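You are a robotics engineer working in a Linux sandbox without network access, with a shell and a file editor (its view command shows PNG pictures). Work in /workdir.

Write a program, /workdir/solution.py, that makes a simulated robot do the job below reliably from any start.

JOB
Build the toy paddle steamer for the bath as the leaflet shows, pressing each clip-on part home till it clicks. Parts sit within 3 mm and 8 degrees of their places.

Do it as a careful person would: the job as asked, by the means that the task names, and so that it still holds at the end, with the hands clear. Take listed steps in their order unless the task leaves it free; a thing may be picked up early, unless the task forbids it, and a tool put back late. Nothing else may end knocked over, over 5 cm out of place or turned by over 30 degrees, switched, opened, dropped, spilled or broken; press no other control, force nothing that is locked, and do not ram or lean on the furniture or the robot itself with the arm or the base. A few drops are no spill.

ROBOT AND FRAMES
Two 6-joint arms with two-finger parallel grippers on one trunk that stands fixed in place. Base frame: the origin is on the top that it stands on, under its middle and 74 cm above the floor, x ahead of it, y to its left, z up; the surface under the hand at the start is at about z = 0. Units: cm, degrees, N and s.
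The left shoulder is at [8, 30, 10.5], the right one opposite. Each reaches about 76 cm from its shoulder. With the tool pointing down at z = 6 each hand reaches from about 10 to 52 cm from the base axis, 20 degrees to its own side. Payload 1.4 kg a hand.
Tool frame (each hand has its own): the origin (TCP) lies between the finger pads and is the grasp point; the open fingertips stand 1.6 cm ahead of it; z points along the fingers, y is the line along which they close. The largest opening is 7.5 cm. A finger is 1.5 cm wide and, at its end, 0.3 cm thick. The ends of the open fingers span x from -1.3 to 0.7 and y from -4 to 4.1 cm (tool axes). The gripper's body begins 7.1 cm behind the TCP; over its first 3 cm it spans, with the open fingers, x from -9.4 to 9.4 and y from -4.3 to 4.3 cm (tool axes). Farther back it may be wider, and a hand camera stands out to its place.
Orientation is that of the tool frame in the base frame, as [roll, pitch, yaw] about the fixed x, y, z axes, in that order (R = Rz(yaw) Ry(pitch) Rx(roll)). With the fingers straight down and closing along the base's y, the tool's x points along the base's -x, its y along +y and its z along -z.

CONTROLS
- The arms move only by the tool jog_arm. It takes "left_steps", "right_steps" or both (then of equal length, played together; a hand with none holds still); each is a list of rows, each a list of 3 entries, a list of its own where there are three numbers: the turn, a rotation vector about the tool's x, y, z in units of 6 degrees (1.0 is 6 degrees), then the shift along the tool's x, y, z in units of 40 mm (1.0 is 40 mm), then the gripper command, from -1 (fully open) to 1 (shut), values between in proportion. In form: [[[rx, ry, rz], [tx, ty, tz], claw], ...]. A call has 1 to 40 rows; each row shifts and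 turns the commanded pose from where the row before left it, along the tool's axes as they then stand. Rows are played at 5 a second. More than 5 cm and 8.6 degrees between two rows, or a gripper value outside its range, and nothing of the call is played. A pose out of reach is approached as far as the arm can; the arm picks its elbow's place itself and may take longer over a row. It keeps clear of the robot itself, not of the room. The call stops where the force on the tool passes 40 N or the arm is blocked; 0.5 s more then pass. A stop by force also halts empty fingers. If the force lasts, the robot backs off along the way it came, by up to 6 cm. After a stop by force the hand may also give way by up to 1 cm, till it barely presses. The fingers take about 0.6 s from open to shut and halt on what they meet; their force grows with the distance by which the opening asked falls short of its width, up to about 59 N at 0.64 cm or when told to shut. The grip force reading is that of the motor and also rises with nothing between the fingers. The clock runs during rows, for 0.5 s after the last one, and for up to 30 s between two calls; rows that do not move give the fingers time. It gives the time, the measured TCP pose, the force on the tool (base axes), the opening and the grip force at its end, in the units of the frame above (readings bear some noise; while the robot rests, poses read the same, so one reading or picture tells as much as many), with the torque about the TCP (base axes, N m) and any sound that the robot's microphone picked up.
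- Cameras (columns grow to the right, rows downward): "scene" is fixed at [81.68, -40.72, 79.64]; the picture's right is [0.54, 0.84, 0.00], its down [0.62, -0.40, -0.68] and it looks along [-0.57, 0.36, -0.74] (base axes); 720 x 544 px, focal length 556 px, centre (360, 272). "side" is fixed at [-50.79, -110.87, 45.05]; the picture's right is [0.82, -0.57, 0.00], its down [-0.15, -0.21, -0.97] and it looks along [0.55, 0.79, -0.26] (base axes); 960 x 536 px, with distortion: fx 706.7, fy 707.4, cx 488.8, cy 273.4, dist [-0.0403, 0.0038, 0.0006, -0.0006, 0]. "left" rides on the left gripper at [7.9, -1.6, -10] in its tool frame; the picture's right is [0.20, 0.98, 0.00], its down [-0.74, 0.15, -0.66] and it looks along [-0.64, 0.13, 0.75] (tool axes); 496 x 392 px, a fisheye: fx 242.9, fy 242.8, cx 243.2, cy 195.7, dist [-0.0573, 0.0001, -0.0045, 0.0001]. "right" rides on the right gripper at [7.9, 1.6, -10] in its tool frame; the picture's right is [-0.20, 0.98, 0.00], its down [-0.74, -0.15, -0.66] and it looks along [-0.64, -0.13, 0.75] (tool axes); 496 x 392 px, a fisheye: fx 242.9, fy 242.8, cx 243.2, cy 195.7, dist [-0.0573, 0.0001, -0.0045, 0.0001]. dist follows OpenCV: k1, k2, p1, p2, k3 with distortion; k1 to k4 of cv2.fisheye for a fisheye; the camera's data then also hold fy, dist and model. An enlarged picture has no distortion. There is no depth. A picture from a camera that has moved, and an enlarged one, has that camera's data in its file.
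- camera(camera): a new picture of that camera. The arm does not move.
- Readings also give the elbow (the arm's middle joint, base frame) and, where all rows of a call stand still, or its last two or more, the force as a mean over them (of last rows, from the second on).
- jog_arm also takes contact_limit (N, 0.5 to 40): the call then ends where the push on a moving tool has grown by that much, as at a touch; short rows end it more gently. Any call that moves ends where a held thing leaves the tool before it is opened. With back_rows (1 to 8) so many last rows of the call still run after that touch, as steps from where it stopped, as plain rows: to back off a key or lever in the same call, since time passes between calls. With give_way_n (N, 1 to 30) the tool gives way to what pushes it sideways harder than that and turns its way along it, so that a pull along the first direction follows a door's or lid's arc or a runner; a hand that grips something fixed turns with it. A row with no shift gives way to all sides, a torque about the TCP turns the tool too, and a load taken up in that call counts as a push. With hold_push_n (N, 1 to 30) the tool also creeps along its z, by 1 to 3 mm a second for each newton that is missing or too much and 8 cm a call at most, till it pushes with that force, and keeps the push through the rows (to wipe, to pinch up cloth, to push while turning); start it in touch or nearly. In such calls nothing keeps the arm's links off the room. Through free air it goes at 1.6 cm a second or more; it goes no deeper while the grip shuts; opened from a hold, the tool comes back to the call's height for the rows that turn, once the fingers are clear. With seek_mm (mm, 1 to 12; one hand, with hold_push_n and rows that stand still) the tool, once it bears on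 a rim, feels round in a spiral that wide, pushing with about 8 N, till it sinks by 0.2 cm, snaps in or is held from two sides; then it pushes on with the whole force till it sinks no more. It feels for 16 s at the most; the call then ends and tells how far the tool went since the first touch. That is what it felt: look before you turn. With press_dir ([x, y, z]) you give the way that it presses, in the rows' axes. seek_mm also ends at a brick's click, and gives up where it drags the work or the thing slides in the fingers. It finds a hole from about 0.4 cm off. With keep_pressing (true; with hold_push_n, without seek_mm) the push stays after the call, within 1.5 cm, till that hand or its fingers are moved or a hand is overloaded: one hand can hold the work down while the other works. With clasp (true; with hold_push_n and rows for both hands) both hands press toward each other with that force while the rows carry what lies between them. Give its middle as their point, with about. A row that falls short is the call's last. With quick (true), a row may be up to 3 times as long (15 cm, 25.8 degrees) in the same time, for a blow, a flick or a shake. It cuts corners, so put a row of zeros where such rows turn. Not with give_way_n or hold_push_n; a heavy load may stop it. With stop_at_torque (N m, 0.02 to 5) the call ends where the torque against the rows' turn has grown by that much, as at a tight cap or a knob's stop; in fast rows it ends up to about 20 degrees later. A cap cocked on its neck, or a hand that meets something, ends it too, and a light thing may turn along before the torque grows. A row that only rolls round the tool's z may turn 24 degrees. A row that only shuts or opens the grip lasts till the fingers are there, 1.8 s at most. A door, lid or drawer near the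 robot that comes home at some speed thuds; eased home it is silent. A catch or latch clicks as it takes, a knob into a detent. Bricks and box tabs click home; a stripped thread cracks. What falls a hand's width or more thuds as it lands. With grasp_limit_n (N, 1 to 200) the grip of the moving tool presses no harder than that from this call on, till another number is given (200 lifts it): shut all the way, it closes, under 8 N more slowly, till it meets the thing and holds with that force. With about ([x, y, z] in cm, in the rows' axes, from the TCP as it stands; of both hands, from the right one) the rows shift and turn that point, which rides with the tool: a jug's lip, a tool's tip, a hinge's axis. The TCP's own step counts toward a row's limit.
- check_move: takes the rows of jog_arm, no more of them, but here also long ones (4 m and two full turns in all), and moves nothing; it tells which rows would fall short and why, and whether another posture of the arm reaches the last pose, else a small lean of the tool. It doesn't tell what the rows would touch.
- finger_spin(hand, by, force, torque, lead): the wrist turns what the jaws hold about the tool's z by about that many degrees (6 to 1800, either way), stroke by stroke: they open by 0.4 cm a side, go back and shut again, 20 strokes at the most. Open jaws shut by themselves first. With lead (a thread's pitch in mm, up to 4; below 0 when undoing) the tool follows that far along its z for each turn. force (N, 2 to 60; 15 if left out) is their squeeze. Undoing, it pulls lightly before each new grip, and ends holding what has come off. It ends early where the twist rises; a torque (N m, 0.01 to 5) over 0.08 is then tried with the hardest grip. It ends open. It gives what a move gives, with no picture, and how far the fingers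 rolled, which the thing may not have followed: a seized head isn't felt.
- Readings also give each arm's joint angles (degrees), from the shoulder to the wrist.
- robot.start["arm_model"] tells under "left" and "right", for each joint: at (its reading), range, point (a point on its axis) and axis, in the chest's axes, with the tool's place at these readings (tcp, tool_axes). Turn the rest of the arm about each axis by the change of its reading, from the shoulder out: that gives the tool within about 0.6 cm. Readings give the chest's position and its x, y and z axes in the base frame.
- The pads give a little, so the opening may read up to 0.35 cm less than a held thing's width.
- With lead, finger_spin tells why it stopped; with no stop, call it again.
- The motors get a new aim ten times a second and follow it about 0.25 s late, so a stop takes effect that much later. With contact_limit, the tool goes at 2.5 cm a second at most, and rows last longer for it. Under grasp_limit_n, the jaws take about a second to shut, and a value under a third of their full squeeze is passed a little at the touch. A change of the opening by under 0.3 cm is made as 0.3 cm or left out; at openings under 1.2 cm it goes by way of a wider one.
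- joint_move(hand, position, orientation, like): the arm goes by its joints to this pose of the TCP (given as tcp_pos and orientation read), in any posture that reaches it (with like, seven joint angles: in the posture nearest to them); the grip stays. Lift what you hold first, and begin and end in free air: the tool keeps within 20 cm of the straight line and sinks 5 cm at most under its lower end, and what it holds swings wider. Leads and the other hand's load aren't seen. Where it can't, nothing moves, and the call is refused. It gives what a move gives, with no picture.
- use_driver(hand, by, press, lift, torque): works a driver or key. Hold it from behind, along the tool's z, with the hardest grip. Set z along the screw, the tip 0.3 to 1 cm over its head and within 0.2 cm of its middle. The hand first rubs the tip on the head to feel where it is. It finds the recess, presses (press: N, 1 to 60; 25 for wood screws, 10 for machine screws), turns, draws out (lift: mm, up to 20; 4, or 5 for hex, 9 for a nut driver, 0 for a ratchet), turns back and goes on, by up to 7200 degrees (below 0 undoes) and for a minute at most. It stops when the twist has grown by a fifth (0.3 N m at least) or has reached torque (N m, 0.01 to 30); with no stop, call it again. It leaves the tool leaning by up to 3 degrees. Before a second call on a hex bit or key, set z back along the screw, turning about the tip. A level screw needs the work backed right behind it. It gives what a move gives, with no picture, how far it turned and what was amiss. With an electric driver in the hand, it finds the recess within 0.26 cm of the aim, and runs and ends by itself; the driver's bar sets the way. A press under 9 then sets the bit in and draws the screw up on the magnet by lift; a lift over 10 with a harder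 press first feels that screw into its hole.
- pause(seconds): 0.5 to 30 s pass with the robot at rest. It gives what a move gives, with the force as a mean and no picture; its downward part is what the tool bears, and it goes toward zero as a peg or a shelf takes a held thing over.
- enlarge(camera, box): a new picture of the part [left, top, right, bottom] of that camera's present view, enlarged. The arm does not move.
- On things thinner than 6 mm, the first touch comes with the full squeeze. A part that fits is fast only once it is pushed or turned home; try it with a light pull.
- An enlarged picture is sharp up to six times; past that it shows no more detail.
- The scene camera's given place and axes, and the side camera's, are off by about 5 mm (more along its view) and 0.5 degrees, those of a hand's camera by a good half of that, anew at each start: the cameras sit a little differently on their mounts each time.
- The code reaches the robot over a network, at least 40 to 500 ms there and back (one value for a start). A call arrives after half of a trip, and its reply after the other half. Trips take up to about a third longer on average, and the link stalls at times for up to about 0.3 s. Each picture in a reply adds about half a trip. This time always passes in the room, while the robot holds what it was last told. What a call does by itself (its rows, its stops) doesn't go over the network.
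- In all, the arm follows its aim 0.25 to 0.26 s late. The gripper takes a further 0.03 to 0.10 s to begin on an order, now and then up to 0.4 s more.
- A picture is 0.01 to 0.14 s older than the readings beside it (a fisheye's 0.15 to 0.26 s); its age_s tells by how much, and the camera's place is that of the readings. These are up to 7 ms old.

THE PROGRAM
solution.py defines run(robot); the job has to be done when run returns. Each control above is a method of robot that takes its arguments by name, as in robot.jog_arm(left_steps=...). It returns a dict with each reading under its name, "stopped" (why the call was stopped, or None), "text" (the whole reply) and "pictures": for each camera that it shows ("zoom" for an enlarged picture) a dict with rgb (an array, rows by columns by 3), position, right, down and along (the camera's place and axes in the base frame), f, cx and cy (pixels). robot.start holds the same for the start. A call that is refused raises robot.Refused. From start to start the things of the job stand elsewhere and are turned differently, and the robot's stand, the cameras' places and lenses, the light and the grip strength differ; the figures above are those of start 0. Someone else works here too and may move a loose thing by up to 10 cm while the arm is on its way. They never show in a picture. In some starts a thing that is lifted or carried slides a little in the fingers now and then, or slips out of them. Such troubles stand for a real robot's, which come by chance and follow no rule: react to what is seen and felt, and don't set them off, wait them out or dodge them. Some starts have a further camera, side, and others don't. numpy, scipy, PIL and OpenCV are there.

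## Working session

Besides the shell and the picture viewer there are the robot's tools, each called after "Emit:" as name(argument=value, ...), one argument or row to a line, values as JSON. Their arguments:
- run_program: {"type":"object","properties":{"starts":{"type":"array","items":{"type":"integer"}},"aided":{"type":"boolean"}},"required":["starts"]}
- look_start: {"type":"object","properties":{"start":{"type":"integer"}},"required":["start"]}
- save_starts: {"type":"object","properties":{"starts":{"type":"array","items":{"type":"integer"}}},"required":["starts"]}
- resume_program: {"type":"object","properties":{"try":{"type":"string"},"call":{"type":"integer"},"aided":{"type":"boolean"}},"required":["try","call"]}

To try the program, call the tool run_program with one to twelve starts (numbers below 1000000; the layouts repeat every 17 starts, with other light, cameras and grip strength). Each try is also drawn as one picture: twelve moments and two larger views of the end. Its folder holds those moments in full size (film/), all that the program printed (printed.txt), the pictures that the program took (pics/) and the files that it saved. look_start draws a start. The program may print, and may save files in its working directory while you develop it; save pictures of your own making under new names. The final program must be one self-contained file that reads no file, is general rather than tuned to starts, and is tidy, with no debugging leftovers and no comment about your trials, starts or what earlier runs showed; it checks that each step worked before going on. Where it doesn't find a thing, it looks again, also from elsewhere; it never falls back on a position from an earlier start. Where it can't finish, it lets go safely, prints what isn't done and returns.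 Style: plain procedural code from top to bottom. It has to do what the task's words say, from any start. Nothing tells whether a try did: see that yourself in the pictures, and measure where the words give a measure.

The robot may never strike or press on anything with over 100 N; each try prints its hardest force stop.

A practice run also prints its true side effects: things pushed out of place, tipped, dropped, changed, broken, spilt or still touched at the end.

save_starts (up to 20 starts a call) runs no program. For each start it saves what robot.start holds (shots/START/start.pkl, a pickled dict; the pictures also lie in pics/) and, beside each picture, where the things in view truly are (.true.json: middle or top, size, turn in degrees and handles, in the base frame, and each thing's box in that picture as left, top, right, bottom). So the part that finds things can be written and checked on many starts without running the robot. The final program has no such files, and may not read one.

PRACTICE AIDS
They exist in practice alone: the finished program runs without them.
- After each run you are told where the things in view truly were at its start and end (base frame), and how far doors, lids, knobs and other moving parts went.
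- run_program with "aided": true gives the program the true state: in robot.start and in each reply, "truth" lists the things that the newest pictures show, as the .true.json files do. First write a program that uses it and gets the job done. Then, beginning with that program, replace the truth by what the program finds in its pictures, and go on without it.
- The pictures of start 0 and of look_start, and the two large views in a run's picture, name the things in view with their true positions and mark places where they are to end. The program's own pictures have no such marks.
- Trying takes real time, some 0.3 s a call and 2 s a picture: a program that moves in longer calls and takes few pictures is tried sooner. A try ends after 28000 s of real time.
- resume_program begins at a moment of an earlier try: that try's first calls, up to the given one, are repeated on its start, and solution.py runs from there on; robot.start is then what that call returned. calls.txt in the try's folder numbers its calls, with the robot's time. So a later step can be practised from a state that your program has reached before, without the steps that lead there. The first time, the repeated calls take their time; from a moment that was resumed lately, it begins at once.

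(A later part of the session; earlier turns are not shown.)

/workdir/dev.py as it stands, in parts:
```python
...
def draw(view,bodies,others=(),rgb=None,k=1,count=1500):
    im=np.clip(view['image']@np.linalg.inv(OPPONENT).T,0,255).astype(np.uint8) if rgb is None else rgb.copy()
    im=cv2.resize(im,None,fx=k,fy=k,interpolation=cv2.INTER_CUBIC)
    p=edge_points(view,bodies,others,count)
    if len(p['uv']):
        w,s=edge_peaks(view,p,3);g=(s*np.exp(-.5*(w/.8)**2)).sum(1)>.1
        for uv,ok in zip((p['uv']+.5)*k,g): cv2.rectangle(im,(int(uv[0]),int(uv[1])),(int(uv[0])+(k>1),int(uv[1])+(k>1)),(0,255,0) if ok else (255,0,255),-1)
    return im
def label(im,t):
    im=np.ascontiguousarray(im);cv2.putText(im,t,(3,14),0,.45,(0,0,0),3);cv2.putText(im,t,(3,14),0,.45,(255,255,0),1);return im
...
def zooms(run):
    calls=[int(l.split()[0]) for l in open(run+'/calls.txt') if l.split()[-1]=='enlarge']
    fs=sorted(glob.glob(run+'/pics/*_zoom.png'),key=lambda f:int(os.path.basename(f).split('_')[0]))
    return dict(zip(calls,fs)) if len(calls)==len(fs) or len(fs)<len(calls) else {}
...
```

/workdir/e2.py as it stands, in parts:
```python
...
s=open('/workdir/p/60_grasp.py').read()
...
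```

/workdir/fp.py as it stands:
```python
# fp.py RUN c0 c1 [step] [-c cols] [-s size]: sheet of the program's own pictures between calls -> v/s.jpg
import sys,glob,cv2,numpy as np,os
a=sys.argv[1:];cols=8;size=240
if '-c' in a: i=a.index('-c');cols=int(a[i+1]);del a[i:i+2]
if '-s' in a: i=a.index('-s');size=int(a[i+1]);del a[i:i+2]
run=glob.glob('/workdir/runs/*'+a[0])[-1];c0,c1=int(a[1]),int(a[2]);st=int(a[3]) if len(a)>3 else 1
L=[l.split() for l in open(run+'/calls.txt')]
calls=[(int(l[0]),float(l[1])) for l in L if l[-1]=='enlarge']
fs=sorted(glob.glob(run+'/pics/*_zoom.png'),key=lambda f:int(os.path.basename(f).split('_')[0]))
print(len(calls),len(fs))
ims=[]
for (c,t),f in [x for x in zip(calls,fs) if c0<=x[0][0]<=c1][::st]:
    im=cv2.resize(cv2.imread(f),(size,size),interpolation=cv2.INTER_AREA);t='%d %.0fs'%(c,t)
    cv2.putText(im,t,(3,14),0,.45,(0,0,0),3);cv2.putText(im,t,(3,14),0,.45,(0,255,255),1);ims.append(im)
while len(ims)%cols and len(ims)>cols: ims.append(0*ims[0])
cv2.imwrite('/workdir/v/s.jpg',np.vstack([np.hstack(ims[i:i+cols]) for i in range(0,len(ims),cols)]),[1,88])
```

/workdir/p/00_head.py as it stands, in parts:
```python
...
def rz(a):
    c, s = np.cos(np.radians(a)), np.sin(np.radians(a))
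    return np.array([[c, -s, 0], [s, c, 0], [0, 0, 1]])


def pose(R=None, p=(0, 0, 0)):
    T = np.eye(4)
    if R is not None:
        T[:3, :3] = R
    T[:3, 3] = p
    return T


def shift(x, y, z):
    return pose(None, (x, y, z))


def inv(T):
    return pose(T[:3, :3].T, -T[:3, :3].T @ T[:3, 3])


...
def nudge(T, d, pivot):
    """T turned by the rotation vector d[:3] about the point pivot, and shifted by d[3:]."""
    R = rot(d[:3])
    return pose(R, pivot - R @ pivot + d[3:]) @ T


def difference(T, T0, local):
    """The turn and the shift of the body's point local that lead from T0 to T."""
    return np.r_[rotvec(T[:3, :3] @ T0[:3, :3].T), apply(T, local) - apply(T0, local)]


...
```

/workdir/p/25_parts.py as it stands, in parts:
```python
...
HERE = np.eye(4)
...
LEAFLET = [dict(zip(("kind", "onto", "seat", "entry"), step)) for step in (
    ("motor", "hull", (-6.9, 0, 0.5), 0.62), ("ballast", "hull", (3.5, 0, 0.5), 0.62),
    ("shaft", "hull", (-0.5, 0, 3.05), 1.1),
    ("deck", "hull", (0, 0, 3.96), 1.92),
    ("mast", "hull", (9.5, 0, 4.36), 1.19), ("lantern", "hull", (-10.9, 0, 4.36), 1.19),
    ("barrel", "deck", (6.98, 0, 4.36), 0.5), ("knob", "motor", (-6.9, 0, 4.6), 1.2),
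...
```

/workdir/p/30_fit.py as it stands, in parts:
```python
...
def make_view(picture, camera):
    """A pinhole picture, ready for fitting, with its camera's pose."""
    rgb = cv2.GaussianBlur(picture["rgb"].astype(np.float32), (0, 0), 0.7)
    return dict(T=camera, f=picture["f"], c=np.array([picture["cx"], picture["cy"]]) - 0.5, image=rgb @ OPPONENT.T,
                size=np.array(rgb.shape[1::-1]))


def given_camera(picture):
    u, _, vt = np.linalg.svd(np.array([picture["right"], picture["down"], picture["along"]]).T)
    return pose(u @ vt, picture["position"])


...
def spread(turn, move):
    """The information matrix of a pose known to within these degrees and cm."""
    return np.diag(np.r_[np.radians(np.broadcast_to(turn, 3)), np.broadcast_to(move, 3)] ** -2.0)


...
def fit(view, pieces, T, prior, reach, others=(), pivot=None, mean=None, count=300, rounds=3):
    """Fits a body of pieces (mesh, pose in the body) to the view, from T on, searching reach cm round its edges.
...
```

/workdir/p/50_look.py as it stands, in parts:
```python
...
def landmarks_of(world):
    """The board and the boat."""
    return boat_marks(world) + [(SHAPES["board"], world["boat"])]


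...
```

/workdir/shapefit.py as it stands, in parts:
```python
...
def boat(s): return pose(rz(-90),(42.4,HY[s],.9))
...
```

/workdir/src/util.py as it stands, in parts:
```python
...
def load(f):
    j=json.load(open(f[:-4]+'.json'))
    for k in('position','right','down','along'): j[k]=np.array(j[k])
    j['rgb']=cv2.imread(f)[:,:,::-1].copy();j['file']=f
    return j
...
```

View /workdir/v/s.jpg

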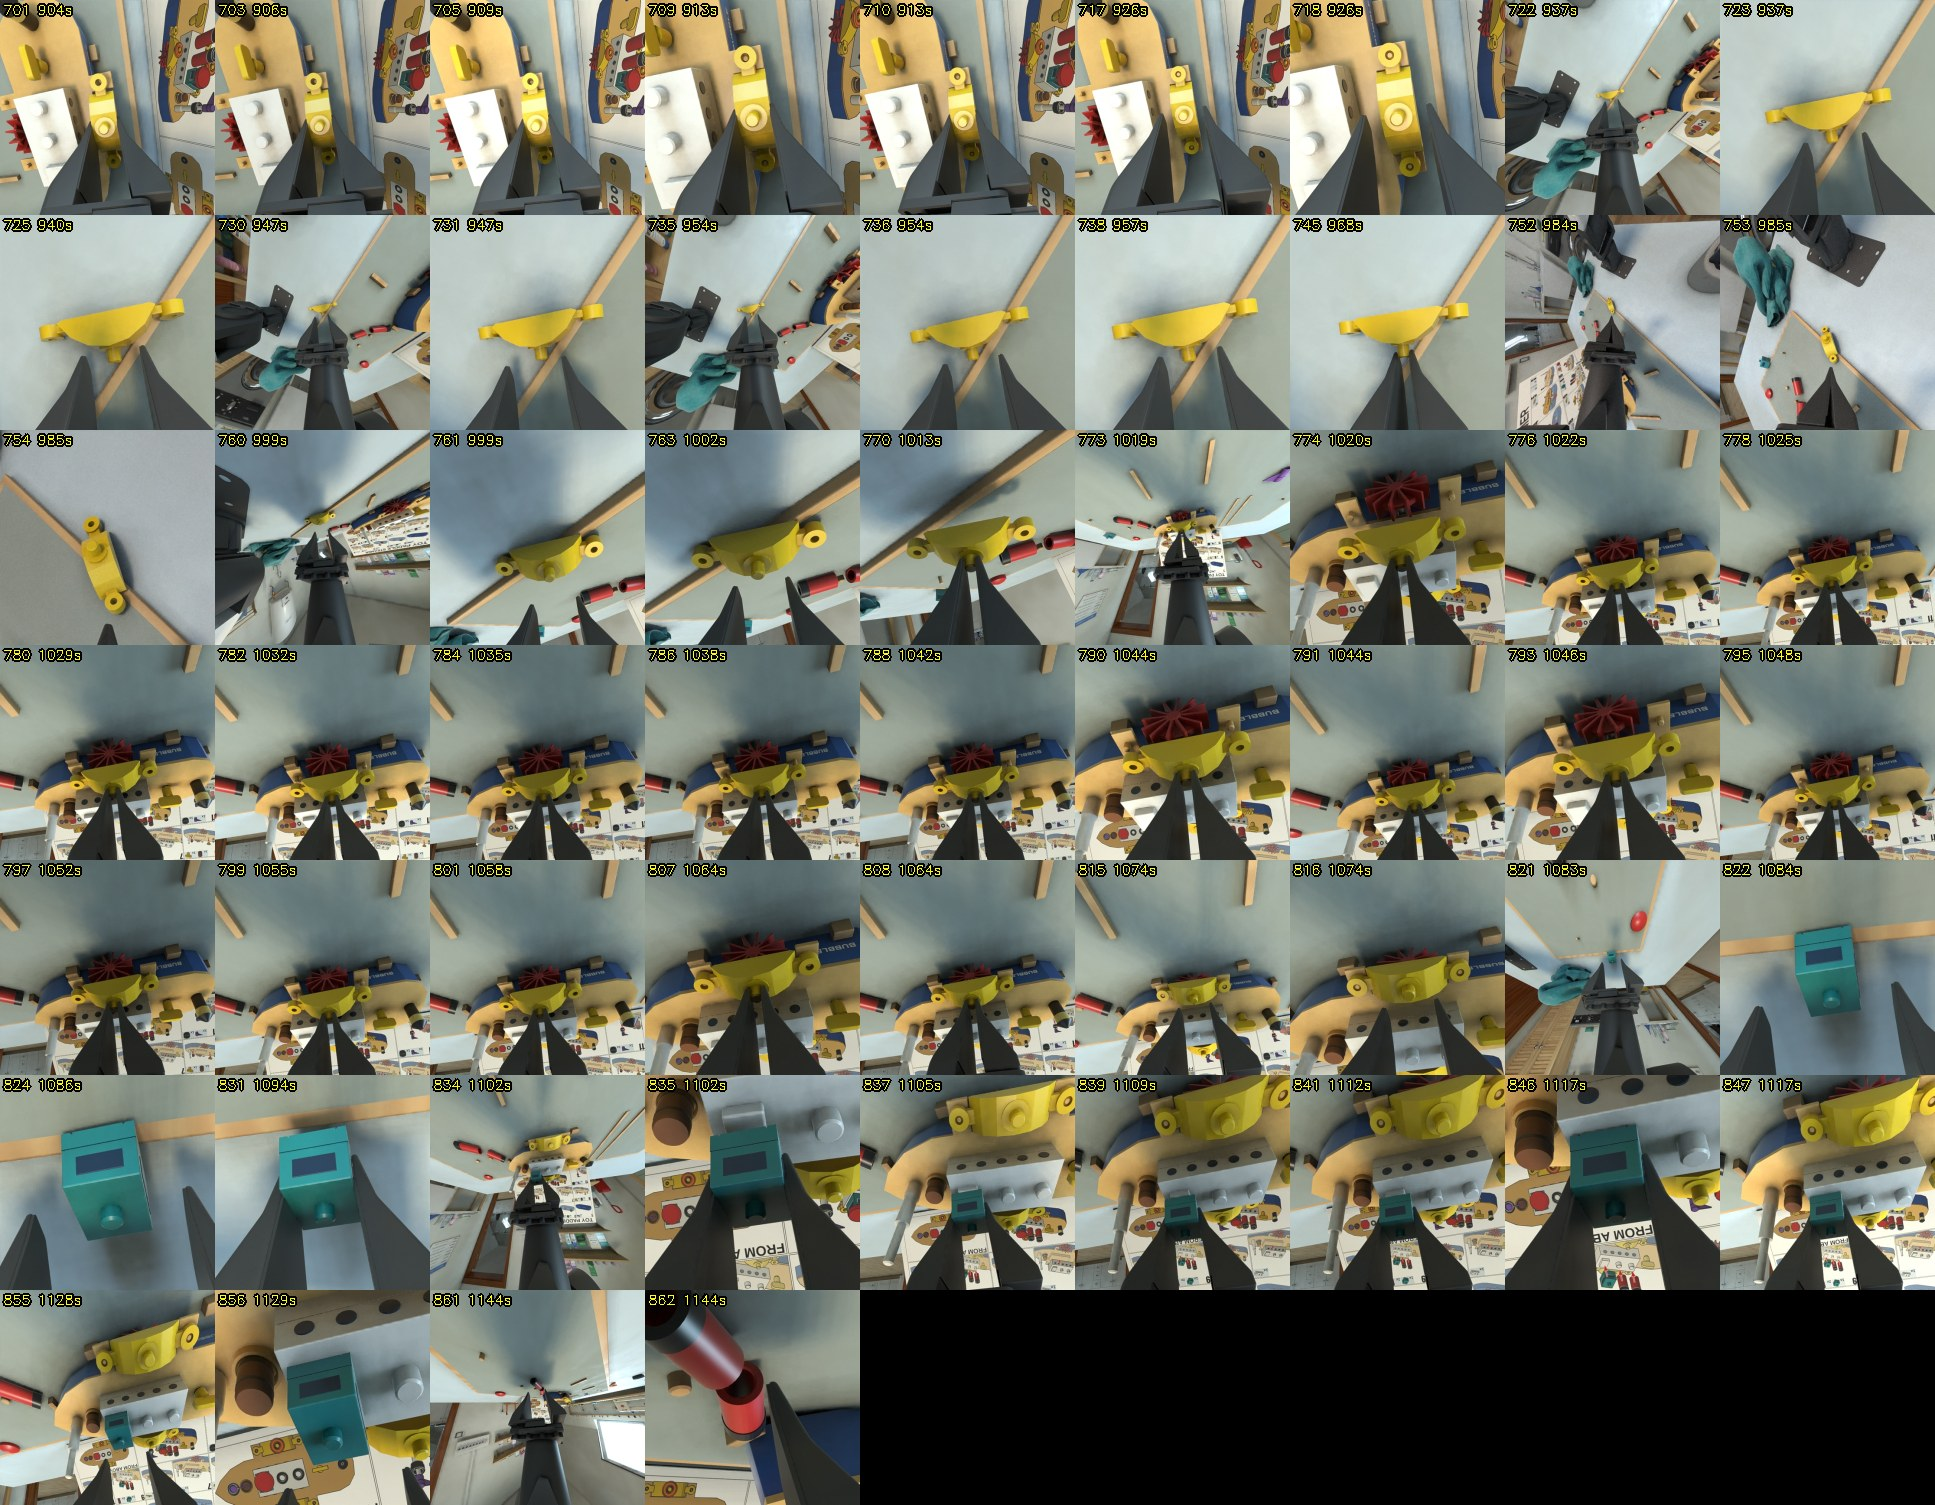

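```bash
cd /workdir; grep -n "^def make_view" -A12 p/*.py; grep -n "^def fit(" -A32 p/30_fit.py; grep -n "^def seat_of" -A8 p/*.py; grep -n "^def spread" -A5 p/*.py; ls runs/038_start760/*.pkl | head -30
```

```text
p/30_fit.py:6:def make_view(picture, camera):
p/30_fit.py-7-    """A pinhole picture, ready for fitting, with its camera's pose."""
p/30_fit.py-8-    rgb = cv2.GaussianBlur(picture["rgb"].astype(np.float32), (0, 0), 0.7)
p/30_fit.py-9-    return dict(T=camera, f=picture["f"], c=np.array([picture["cx"], picture["cy"]]) - 0.5, image=rgb @ OPPONENT.T,
p/30_fit.py-10-                size=np.array(rgb.shape[1::-1]))
p/30_fit.py-11-
p/30_fit.py-12-
p/30_fit.py-13-def given_camera(picture):
p/30_fit.py-14-    u, _, vt = np.linalg.svd(np.array([picture["right"], picture["down"], picture["along"]]).T)
p/30_fit.py-15-    return pose(u @ vt, picture["position"])
p/30_fit.py-16-
p/30_fit.py-17-
p/30_fit.py-18-def pixels(view, X):
141:def fit(view, pieces, T, prior, reach, others=(), pivot=None, mean=None, count=300, rounds=3):
142-    """Fits a body of pieces (mesh, pose in the body) to the view, from T on, searching reach cm round its edges.
143-
144-    The prior is the information matrix of the pose mean (else T), taken about the body's point pivot.
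145-    """
146-    pivot = apply(pieces[0][1], pieces[0][0]["middle"]) if pivot is None else pivot
147-    mean = T if mean is None else mean
148-    result = dict(T=T, support=0.0, points=0, data=0 * prior)
149-    for k in range(rounds):
150-        centre, points = apply(T, pivot), edge_points(view, [(shape, T @ M) for shape, M in pieces], others, count)
151-        if len(points["uv"]) < 8:
152-            break
153-        scale = view["f"] / np.median(apply(inv(view["T"]), points["X"])[:, 2])
154-        px = int(np.clip(reach * scale / 2.5 ** k, 3, 40))
155-        J, (where, strength) = sensitivity(view, points, centre), edge_peaks(view, points, px)
156-        off, d = difference(T, mean, pivot), np.zeros(6)
157-        for share in (0.6, 0.45, 0.33, 0.25, 0.18, 0.13, 0.1):
158-            sigma = max(share * px, 0.8)
159-            w, aim = match(J, where, strength, d, sigma)
160-            JW = J.T * (w / sigma ** 2)
161-            d = np.linalg.solve(JW @ J + prior, JW @ aim - prior @ off)
162-        T = nudge(T, d, centre)
163-        w, worth = match(J, where, strength, d, 0.8)[0], np.where(points["border"], 1.0, 0.4)
164-        result = dict(T=T, support=w @ worth / worth.sum(), points=len(w), data=JW @ J)
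165-    return result
166-
167-
168-def slide(view, bodies, others, reach, count=150):
169-    """The shift across the line of sight, of reach cm at most, that lays the bodies' edges best on the picture's."""
170-    points = edge_points(view, bodies, others, count)
171-    if len(points["uv"]) < 8:
172-        return np.zeros(3)
173-    scale = view["f"] / np.median(apply(inv(view["T"]), points["X"])[:, 2])
p/60_grasp.py:234:def seat_of(world, step):
p/60_grasp.py-235-    """The pose in which the step's part is home."""
p/60_grasp.py-236-    return world["boat"] @ shift(*step["seat"])
p/60_grasp.py-237-
p/60_grasp.py-238-
p/60_grasp.py-239-def take_price(world, part, field):
p/60_grasp.py-240-    return grip_prices(world, field, part["kind"], [levelled(part["kind"], part["T"])])[0].min()
p/60_grasp.py-241-
p/60_grasp.py-242-
p/30_fit.py:129:def spread(turn, move):
p/30_fit.py-130-    """The information matrix of a pose known to within these degrees and cm."""
p/30_fit.py-131-    return np.diag(np.r_[np.radians(np.broadcast_to(turn, 3)), np.broadcast_to(move, 3)] ** -2.0)
p/30_fit.py-132-
p/30_fit.py-133-
p/30_fit.py-134-def match(J, where, strength, d, sigma):
runs/038_start760/w00.pkl
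runs/038_start760/w01.pkl
runs/038_start760/w02.pkl
runs/038_start760/w03.pkl
runs/038_start760/w04.pkl
runs/038_start760/w05.pkl
runs/038_start760/w06.pkl
runs/038_start760/w07.pkl
runs/038_start760/w08.pkl
runs/038_start760/w09.pkl
runs/038_start760/w10.pkl
runs/038_start760/w11.pkl
runs/038_start760/w12.pkl
runs/038_start760/w13.pkl
runs/038_start760/w14.pkl
runs/038_start760/w15.pkl
runs/038_start760/w16.pkl
runs/038_start760/w17.pkl
runs/038_start760/w18.pkl
runs/038_start760/w19.pkl
```

```bash
cd /workdir; cat > t60.py <<'EOF'
# hull against board in pictures of a final run: t60.py RUN hx hy k c1 c2 ...
from dev import *
from PIL import Image
run=glob.glob('/workdir/runs/*'+sys.argv[1])[-1];hx,hy=float(sys.argv[2]),float(sys.argv[3]);K=int(sys.argv[4])
Z=zooms(run);boat=pose(rz(-90),(hx,hy,.9));rng=np.random.default_rng(0)
w=dict(boat=boat,parts=[dict(kind='hull',T=boat,seated=True)]+[dict(kind=s['kind'],T=boat@shift(*s['seat']),seated=True) for s in LEAFLET[:K]])
ims=[]
def pic(c):
    p=json.load(open(Z[c][:-3]+'json'));p['rgb']=np.array(Image.open(Z[c]).convert('RGB'));return p
if __name__=='__main__':
  for c in map(int,sys.argv[5:]):
    p=pic(c);view=make_view(p,given_camera(p));eye=view['T'][:3,3];mid=boat[:3,3]
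    marks=landmarks_of(w);res=[]
    for i in range(40):
        M=nudge(HERE,np.r_[np.radians(rng.normal(0,2.5,3)),0,0,0],eye)
        T=fit(view,marks,M,spread(3,1),1.0,(),mid,M,300)['T'];res.append(fit(view,marks,T,spread(3,1),.15,(),mid,T,400,2))
    T0=max(res,key=lambda r:r['support'])['T'];out=[]
    for mk,ot in ((marks[-1:],marks[:-1]),(marks[:-1],marks[-1:])):
        res=[]
        for i in range(16):
            M=nudge(T0,np.r_[np.radians(rng.normal(0,2,3)),rng.normal(0,.4,3)]*(i>0),mid);o=[(s,T0@t) for s,t in ot]
            T=fit(view,mk,M,spread(4,1),.6,o,mid,M,400)['T'];res.append(fit(view,mk,T,spread(4,1),.1,o,mid,T,700,2))
        out.append(max(res,key=lambda r:r['support']))
    d=difference(inv(out[0]['T'])@out[1]['T'],HERE,mid)
    print(c,'board %.2f boat %.2f'%(out[0]['support'],out[1]['support']),np.degrees(d[:3]),d[3:],flush=True)
    ims.append(label(draw(view,[(s,out[0]['T']@t) for s,t in marks],rgb=p['rgb']),str(c)))
  while len(ims)%4: ims.append(0*ims[0])
  cv2.imwrite('v/s.jpg',np.vstack([np.hstack(ims[i:i+4]) for i in range(0,len(ims),4)])[...,::-1])
EOF
python t60.py 039_start1015 42.45 2.47 12 834 881 918 1004 1023 1052 1110 1167
```

```text
834 board 0.74 boat 0.76 [  0.26 -10.85  -3.47] [1.06 0.07 0.79]
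881 board 0.71 boat 0.64 [-0.47 -9.68 -3.1 ] [0.92 0.08 0.91]
918 board 0.78 boat 0.47 [-0.37  1.79 -0.17] [-0.09  0.26 -0.58]
1004 board 0.68 boat 0.71 [  0.47 -10.13   0.79] [1.13 0.31 0.88]
1023 board 0.80 boat 0.56 [ 2.28 -3.94 -0.43] [1.2  0.24 0.17]
1052 board 0.71 boat 0.48 [ 3.65 -0.01  4.77] [ 0.52  0.23 -0.67]
1110 board 0.69 boat 0.73 [ -0.26 -11.34  -1.63] [1.48 0.13 1.04]
1167 board 0.72 boat 0.50 [-2.24 -6.    5.28] [1.67 0.36 0.95]
```

View /workdir/v/s.jpg

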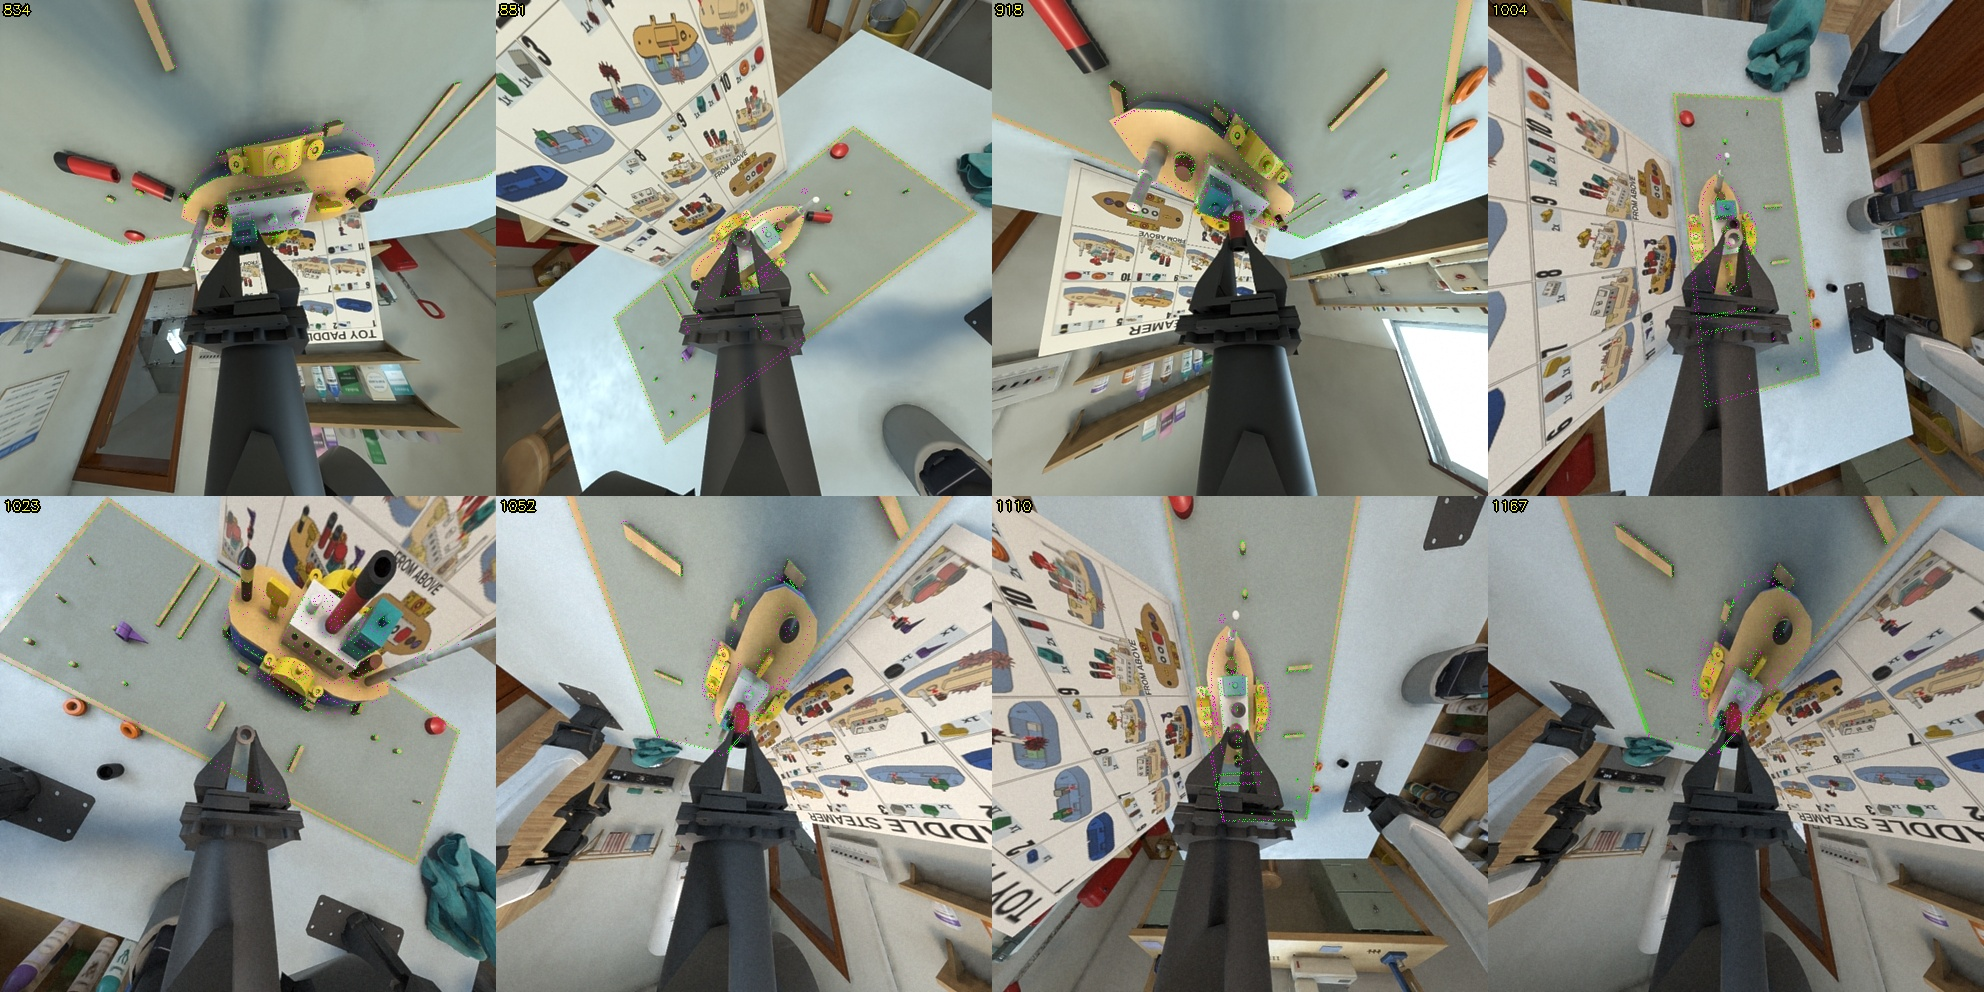

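```bash
cd /workdir; python t60.py 039_start1015 42.45 2.47 10 722 773 776 788 801 808 815 834;  awk '$1>770 && $1<836' runs/039_start1015/calls.txt | awk '{printf "%s:%s:%s ",$1,$2,substr($4,1,1)}'
```

```text
722 board 0.68 boat 0.72 [-0.9  -7.52 -0.4 ] [0.04 0.02 0.53]
773 board 0.75 boat 0.72 [-0.04 -8.94  0.2 ] [0.12 0.37 0.64]
776 board 0.54 boat 0.66 [-1.53 -4.81 -0.14] [0.11 0.09 0.48]
788 board 0.54 boat 0.66 [-1.32 -6.06 -0.53] [0.13 0.1  0.49]
801 board 0.61 boat 0.67 [-2.06 -6.77 -1.29] [-0.21 -0.06  0.97]
808 board 0.46 boat 0.63 [-4.   -4.51  0.13] [-0.05  0.16 -0.12]
815 board 0.44 boat 0.64 [-0.02 -5.61 -1.3 ] [0.25 0.32 0.83]
834 board 0.57 boat 0.74 [  0.29 -10.41  -2.07] [0.83 0.38 0.66]
771:1016.5:j 772:1018.7:j 773:1019.1:e 774:1019.6:e 775:1022.0:j 776:1022.4:e 777:1025.0:j 778:1025.3:e 779:1028.3:j 780:1028.7:e 781:1031.3:j 782:1031.7:e 783:1034.6:j 784:1035.0:e 785:1037.9:j 786:1038.2:e 787:1041.1:j 788:1041.5:e 789:1043.4:j 790:1043.8:e 791:1044.2:e 792:1045.2:j 793:1045.5:e 794:1048.0:j 795:1048.4:e 796:1051.4:j 797:1051.8:e 798:1054.5:j 799:1054.9:e 800:1057.4:j 801:1057.8:e 802:1059.1:j 803:1060.1:j 804:1061.1:j 805:1062.1:j 806:1063.1:j 807:1063.5:e 808:1063.8:e 809:1066.2:j 810:1067.6:j 811:1068.8:j 812:1071.0:j 813:1072.4:j 814:1073.4:j 815:1073.8:e 816:1074.2:e 817:1074.9:c 818:1079.6:j 819:1080.8:j 820:1083.0:j 821:1083.4:e 822:1083.7:e 823:1086.0:j 824:1086.4:e 825:1088.3:j 826:1089.3:j 827:1090.3:j 828:1091.5:j 829:1092.6:j 830:1093.6:j 831:1094.0:e 832:1099.1:j 833:1101.5:j 834:1101.9:e 835:1102.4:e 
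```

View /workdir/v/s.jpg

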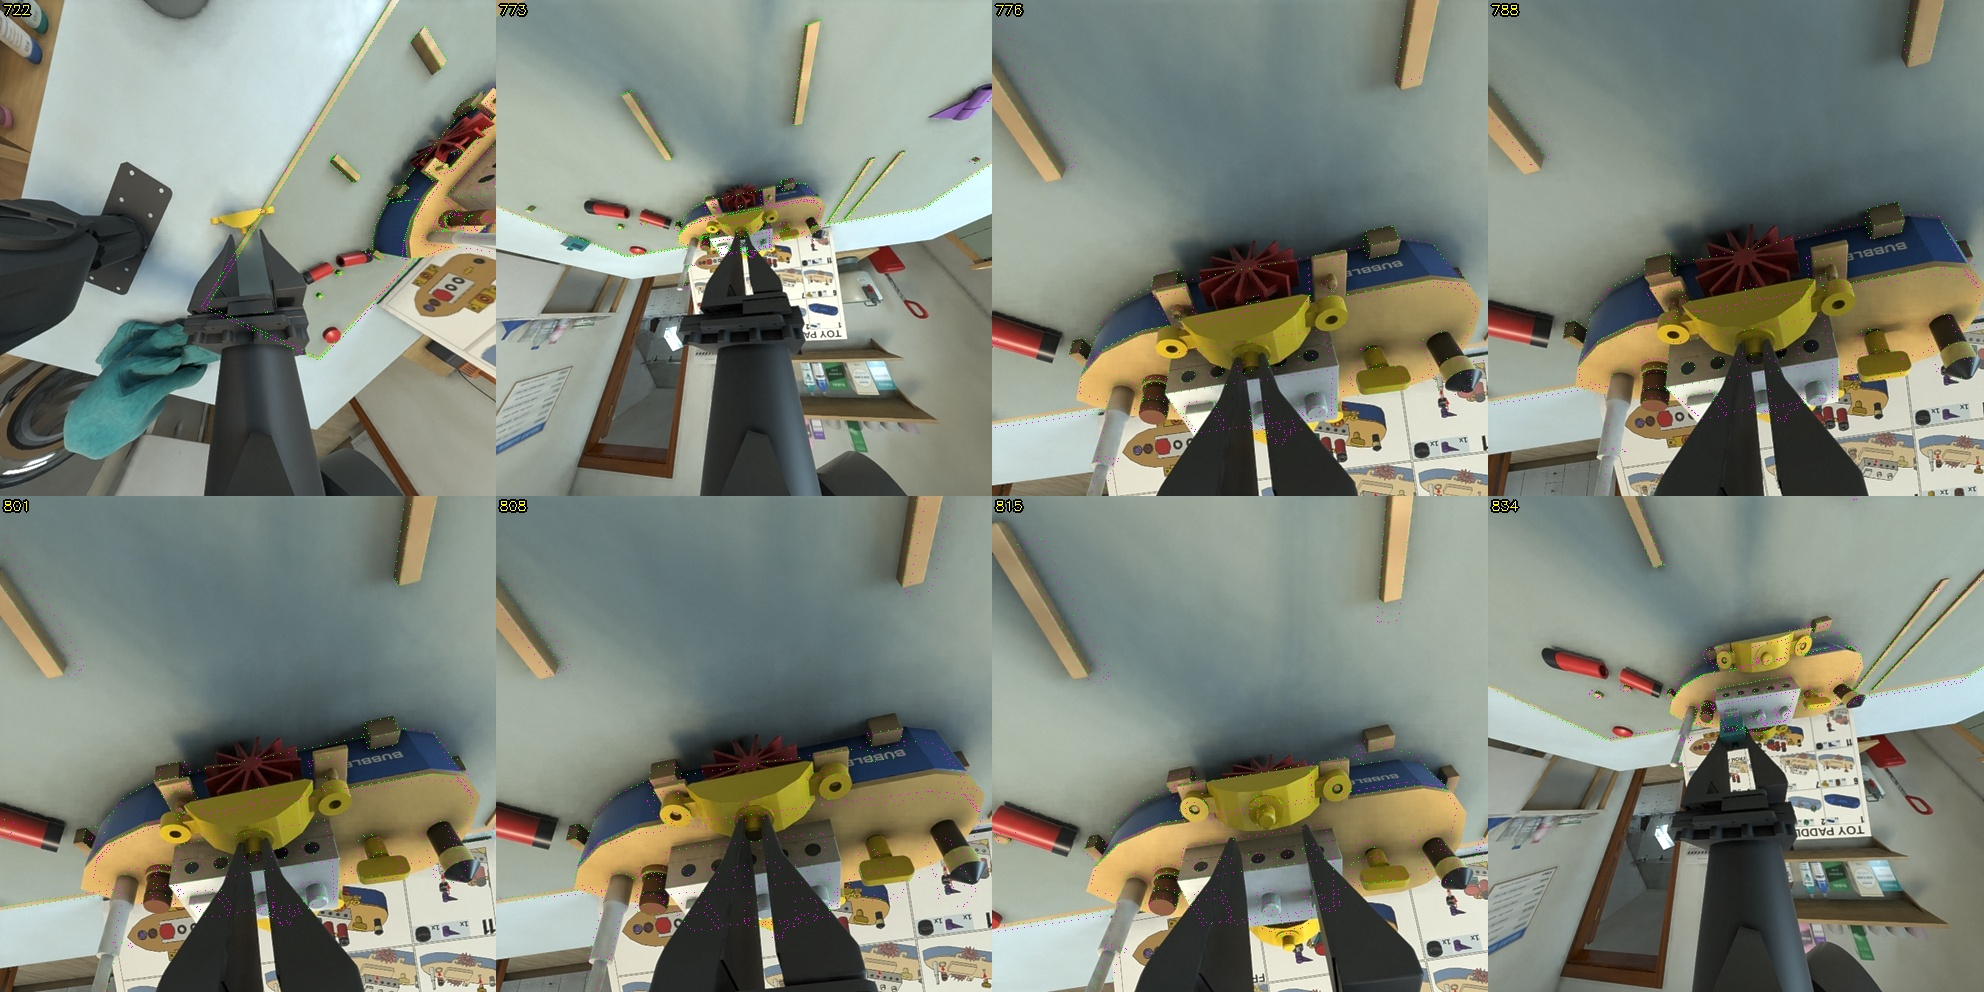

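```bash
cd /workdir; cat p/65_hold.py
```

```text
# ---------------------------------------------------------------- taking a part and setting it down

# The joints' stiffness in N cm for each radian, and turns that take up the play of those that a descent leaves alone.
STIFFNESS = np.array([28000, 28000, 25000, 930, 930, 930])
PLAY = np.array([0.7, 0, 0, 0, -1.3, 1.3])


def come_down(arm, goal, opening=None):
    """Brings the tool down onto a pose with the play of each joint taken up the same way every time.

    Tells whether it got there; it then also knows better how far the joints lag behind their command.
    """
    q = posture(arm, goal)
    high = raised(arm, q, RUN_UP)
    if leeway(arm, q) < -1.5 or not (close_by(tool(arm), goal, 2.5, 12) or travel(arm["world"], arm, high)):
        return False
    way = np.array([high + PLAY, high + PLAY, high, *np.linspace(high, q, 5)[1:]]) + arm["lag"]
    if not jog(arm, way, opening, cm=1.5, degrees=4):
        return False
    if arm["force"][2] < 5 or not arm["lag"].any():
        arm["lag"] += np.clip(arm["aim"] - arm["q"] - arm["lag"], -3, 3) * (0.6 if arm["lag"].any() else 1)
    return True


def hover(world, arm, goal, least, opening=None):
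    """Takes the hand over a pose, this high or till it is well clear of everything. Tells whether it got there."""
    extra = np.arange(0, 5, 0.5)
    q = np.array([raised(arm, posture(arm, goal), least + height) for height in extra])
    gaps = clearance_at(arm, room(world, arm["held"]), q, arm["gap"] if opening is None else opening)
    best, arm["lag"] = q[np.argmax(np.minimum(gaps, 1.2) - 0.12 * extra)], np.zeros(6)
    note("   hover", extra[np.argmax(np.minimum(gaps, 1.2) - 0.12 * extra)], gaps)  #DEV
    make_way(world, arm)
    return travel(world, arm, raised(arm, best, RUN_UP), opening) and come_down(arm, tool(arm, best))


def bear(arm, goal, point=None, push=None, cm=0.3):
    """Commands the tool to a pose nearby, and beyond it so far that it pushes on a point with this force.

    Tells whether it got there. If the pose is too far off, the tool lets up instead.
    """
    q = posture(arm, goal)
    if leeway(arm, q) < -1.5 or not close_by(tool(arm), goal, 2.5, 12):
        note("BEAR REFUSED", leeway(arm, q), difference(tool(arm), goal, np.zeros(3)))  #DEV
        jog(arm, [arm["q"] + arm["lag"]], cm=cm, rest=0)
        return False
    give = 0 if push is None else np.degrees(jacobian(arm, point, q).T @ push / STIFFNESS)
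    return jog(arm, [q + arm["lag"] + give], cm=cm, degrees=5 * cm, rest=0)


def feel_down(arm, goal, lowest, step=0.3):
    """Lowers the tool toward a pose, to this height above it at most. Tells whether it came to bear on something."""
    free, height = [min(arm["force"][2], 3), 1], tool(arm)[2, 3] - goal[2, 3]
    while height > lowest + 0.02:
        height = max(height - step, lowest)
        arrived = bear(arm, shift(0, 0, height) @ goal)
        off = tool(arm)[:3, 3] - goal[:3, 3]
        note("      down %.2f" % height, off, arm["force"])  #DEV
        if not arrived or arm["force"][2] > np.mean(free) + 3 or off[2] > height + 0.45:
            return True
        free.append(arm["force"][2])
    return False


def rise_by(arm, height):
    """Lifts the tool straight up."""
    steps = int(np.ceil(height / 1.5))
    return jog(arm, [raised(arm, arm["aim"], height * (k + 1) / steps) for k in range(steps)], cm=1.5, rest=0)


def clear_height(kind, T, hand):
    """How far the hand has to rise from its pose till the fingertips are above the part."""
    return np.clip(apply(T, SHAPES[kind]["V"])[:, 2].max() - apply(hand, HAND[:8, :3])[:, 2].min(), 0.6, 5) + 0.4


def roomy(field, hand, width, least):
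    """An opening with room round a part of this width: generous, unless the fingers would then touch something."""
    openings = np.minimum(width + np.linspace(2.2, least, 5), WIDEST)
    gaps = hand_clearance(field, np.array([hand] * 5), openings)
    return openings[np.argmax(np.minimum(gaps, 0.5) + 0.25 * (openings - width))]


def distrust(move):
    """Makes the grasps like this move's dearer."""
    part, G = move["part"], grasps(move["part"]["kind"])[0]
    like = np.exp(((G[:, :3, :3] * G[move["number"], :3, :3]).sum((1, 2)) - 3) / 0.1)
    part["failed"] = part["failed"] + np.outer([2 if arm is move["arm"] else 1 for arm in move["arms"]], like)


def reach_for(world, move):
    """Brings the open fingers round a part, guided by the camera. Gives the part's pose, or nothing if that fails."""
    part, arm, width = move["part"], move["arm"], move["width"]
    kind, planned, goal = part["kind"], part["T"], move["start"] @ move["grasp"]
    over = clear_height(kind, planned, goal)
    make_way(world, arm)
    if not allowed(arm, goal) or not hover(world, arm, goal, over + 1.5, min(width + 2.5, WIDEST)):
        return distrust(move)
    look_round(world, arm, middle_of(kind, planned), part)
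    field = room(world, part)
    for k in range(5):
        seen = look_at(world, arm, part, 0.3 if k else 0.8)
        if part["T"] is None or not alike(kind, part["T"], planned, 1.0, 10):
            return None
        goal = nearest_twin(kind, part["T"], move["start"]) @ move["grasp"]
        opening = roomy(field, goal, width, ROOM_TO_TAKE)
        gap = hand_clearance(field, goal[None], np.array([opening]))[0]
        above = tool(arm, raised(arm, posture(arm, goal), over))
        off = norm(difference(tool(arm), above, np.zeros(3))[3:5])
        note("   off", difference(tool(arm), above, np.zeros(3))[3:], "gap %.2f" % gap, "spare %.1f" % (opening - width), seen)  #DEV
        if k and off < 0.1 + 0.08 * (opening - width) + 0.15 * max(k - 2, 0) and gap > -0.2:
            break
        if k == 4 or gap < -0.2 or leeway(arm, posture(arm, goal)) < -0.5 or not come_down(arm, above, opening):
            return distrust(move)
    if over > 1.2:
        heights = np.linspace(over, 0.8, 4)[1:]
        jog(arm, [raised(arm, posture(arm, goal), height) + arm["lag"] for height in heights], cm=0.6, rest=0)
    if feel_down(arm, goal, 0, 0.45) and tool(arm)[2, 3] > goal[2, 3] + 0.55:
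        note("BLOCKED on the way down")  #DEV
        rise_by(arm, over + 1)
        look_at(world, arm, part, 0.8)
        return distrust(move)
    if tool(arm)[2, 3] > goal[2, 3] + 0.1 and arm["force"][2] < 4:
        bear(arm, shift(0, 0, goal[2, 3] - tool(arm)[2, 3]) @ goal)
    note("at grasp", difference(tool(arm), goal, np.zeros(3))[3:], arm["force"])  #DEV
    return goal @ inv(move["grasp"])


def take(world, move):
    """Picks a part up as planned. Tells whether it is in the hand; if not, its pose is renewed or forgotten."""
    part, arm, width, bite = move["part"], move["arm"], move["width"], move["grasp"]
    T = reach_for(world, move)
    if T is None:
        return False
    grip = inv(tool(arm)) @ T
    jog(arm, [], width - 0.25, rest=2)
    jog(arm, [], 0, rest=2)
    note("closed", "gap %.2f width %.2f" % (arm["gap"], width), arm["reply"][arm["hand"] + "_gripper_force"], arm["force"])  #DEV
    point, line = apply(grip, bite[:3, 3]), grip[:3, :3] @ bite[:3, 1]
    grip = nudge(grip, np.r_[rotvec(turn_between(line, [0, np.sign(line[1]), 0])), 0, -point[1], 0], point)
    part.update(T=None, grip=grip, taken=middle_of(part["kind"], grip), width=width)
    part["bite"] = bite  #DEV
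    arm.update(held=part, move=move)
    if abs(arm["gap"] - width) < 0.5:
        rise_by(arm, 2.5)
        if still_held(world, arm):
            note("grip off plan", np.degrees(difference(part["grip"], inv(bite), SHAPES[part["kind"]]["middle"])[:3]), difference(part["grip"], inv(bite), SHAPES[part["kind"]]["middle"])[3:])  #DEV
            return True
    else:
        let_go(world, arm)
        look_at(world, arm, part, 0.8)
    distrust(move)
    return False


def dropped(arm):
    """Tells whether the fingers have closed on nothing; the part that they held is then forgotten."""
    part = arm["held"]
    if part and arm["gap"] < 0.4 * part["width"] - 0.05:
        note("DROPPED", part["kind"])  #DEV
        arm["held"] = None
        lose(part, tool(arm) @ part.pop("grip"))
    return arm["held"] is None


def still_held(world, arm):
    """Tells whether the part is in the hand, and renews its pose there."""
    if arm["held"] and look_in_hand(world, arm):
        arm["held"]["width"] = min(arm["held"]["width"], arm["gap"] + 0.35)
    return not dropped(arm)


def let_go(world, arm):
    """Opens the fingers and lifts them off the part."""
    part, field = arm["held"], room(world)
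    part["T"], arm["held"] = tool(arm) @ part.pop("grip"), None
    jog(arm, [], roomy(field, tool(arm), max(part["width"], arm["gap"]), ROOM_TO_LEAVE), rest=3)
    rise_by(arm, clear_height(part["kind"], part["T"], tool(arm)) + 0.8)


def holding(arm, end, height=0):
    """The tool's pose at which the held part is this high above the pose end."""
    return shift(0, 0, height) @ end @ inv(arm["held"]["grip"])


def held_off(arm, end):
    """The turn and the shift by which the held part lies off the pose end."""
    return difference(tool(arm) @ arm["held"]["grip"], end, np.zeros(3))


def suited(world, move, end):
    """The twin of the pose end that suits the grip as it really is, and whether the hand has room there."""
    arm, step, kind = move["arm"], move["step"], move["part"]["kind"]
    ends = end @ twins(kind)
    if kind in ROUND or kind == "shaft":
        spins = [pose(rot(np.radians(a) * np.eye(3)[1 if kind == "shaft" else 2])) for a in range(-14, 15, 2)]
        ends = (ends[:, None] @ np.array(spins)).reshape(-1, 4, 4)
    tools, field = ends @ inv(arm["held"]["grip"]), room(world)
    turn = np.sqrt(np.maximum(3 - (tools[:, :3, :3] * (end @ move["grasp"])[:3, :3]).sum((1, 2)), 0))
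    gap = np.minimum(hand_clearance(field, tools, np.full(len(ends), move["width"] + ROOM_TO_LEAVE)), 0.3)
    above = shift(0, 0, step["entry"] + HOVER if step else 1) @ tools
    free = np.minimum(leeway(arm, posture(arm, tools)), leeway(arm, posture(arm, above)))
    k = np.argmin(turn - 3 * gap - 0.15 * np.minimum(free, 3) + 9 * ((gap < -0.15) | (free < -0.5)))
    note("   suited turn %.2f gap %.2f free %.1f" % (turn[k], gap[k], free[k]))  #DEV
    return ends[k], gap[k] > -0.15 and free[k] > -0.5


def set_down(world, move, end, anyhow=False):
    """Sets the held part down on the table or board, at the pose end. Tells whether the hand is empty."""
    arm, part = move["arm"], move["part"]
    if not hover(world, arm, holding(arm, end), 2.2):
        return dropped(arm)
    look_round(world, arm, end[:3, 3], part)
    if not still_held(world, arm):
        return True
    end, fits = suited(world, dict(move, step=None), end)
    if anyhow and not fits:
        end = move["start"] @ move["grasp"] @ part["grip"]
    elif not fits:
        return False
    if not come_down(arm, holding(arm, end, 1.0)):
        return dropped(arm)
    if feel_down(arm, holding(arm, end), -1.2, 0.25):
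        bear(arm, shift(0, 0, -0.1) @ tool(arm))
    if not dropped(arm):
        let_go(world, arm)
        if look_at(world, arm, part, 0.5) and alike(part["kind"], part["T"], end, 0.4, 6):
            part["T"] = end
    return True


def put_back(world, move):
    """Sets the held part down on a free spot in a pose that the hand can give it, or else where it was taken."""
    arm, part, field = move["arm"], move["part"], room(world)
    kind = part["kind"]
    distrust(move)
    if dropped(arm):
        return
    ends = np.array([move["start"]] + [pose(rz(a), spot) @ rest @ twin for spot in free_spots(world, field, kind, None)
                                       for rest in rests(kind) for a in range(0, 360, 30) for twin in twins(kind)])
    prices = hand_prices(arm, field, ends @ inv(part["grip"]), np.full(len(ends), move["width"] + ROOM_TO_LEAVE), 2)
    note("PUT BACK", kind, prices.min())  #DEV
    prices[0] += 9
    for k in np.argsort(prices)[:3]:
        if prices[k] < np.inf and set_down(world, dict(move, grasp=inv(part["grip"])), ends[k]):
            return
    if not set_down(world, move, move["start"] @ move["grasp"] @ part["grip"], True):
        let_go(world, arm)
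```

```bash
cd /workdir; python fp.py 039_start1015 520 722 1 -c 10 -s 195
```

```text
790 790
```

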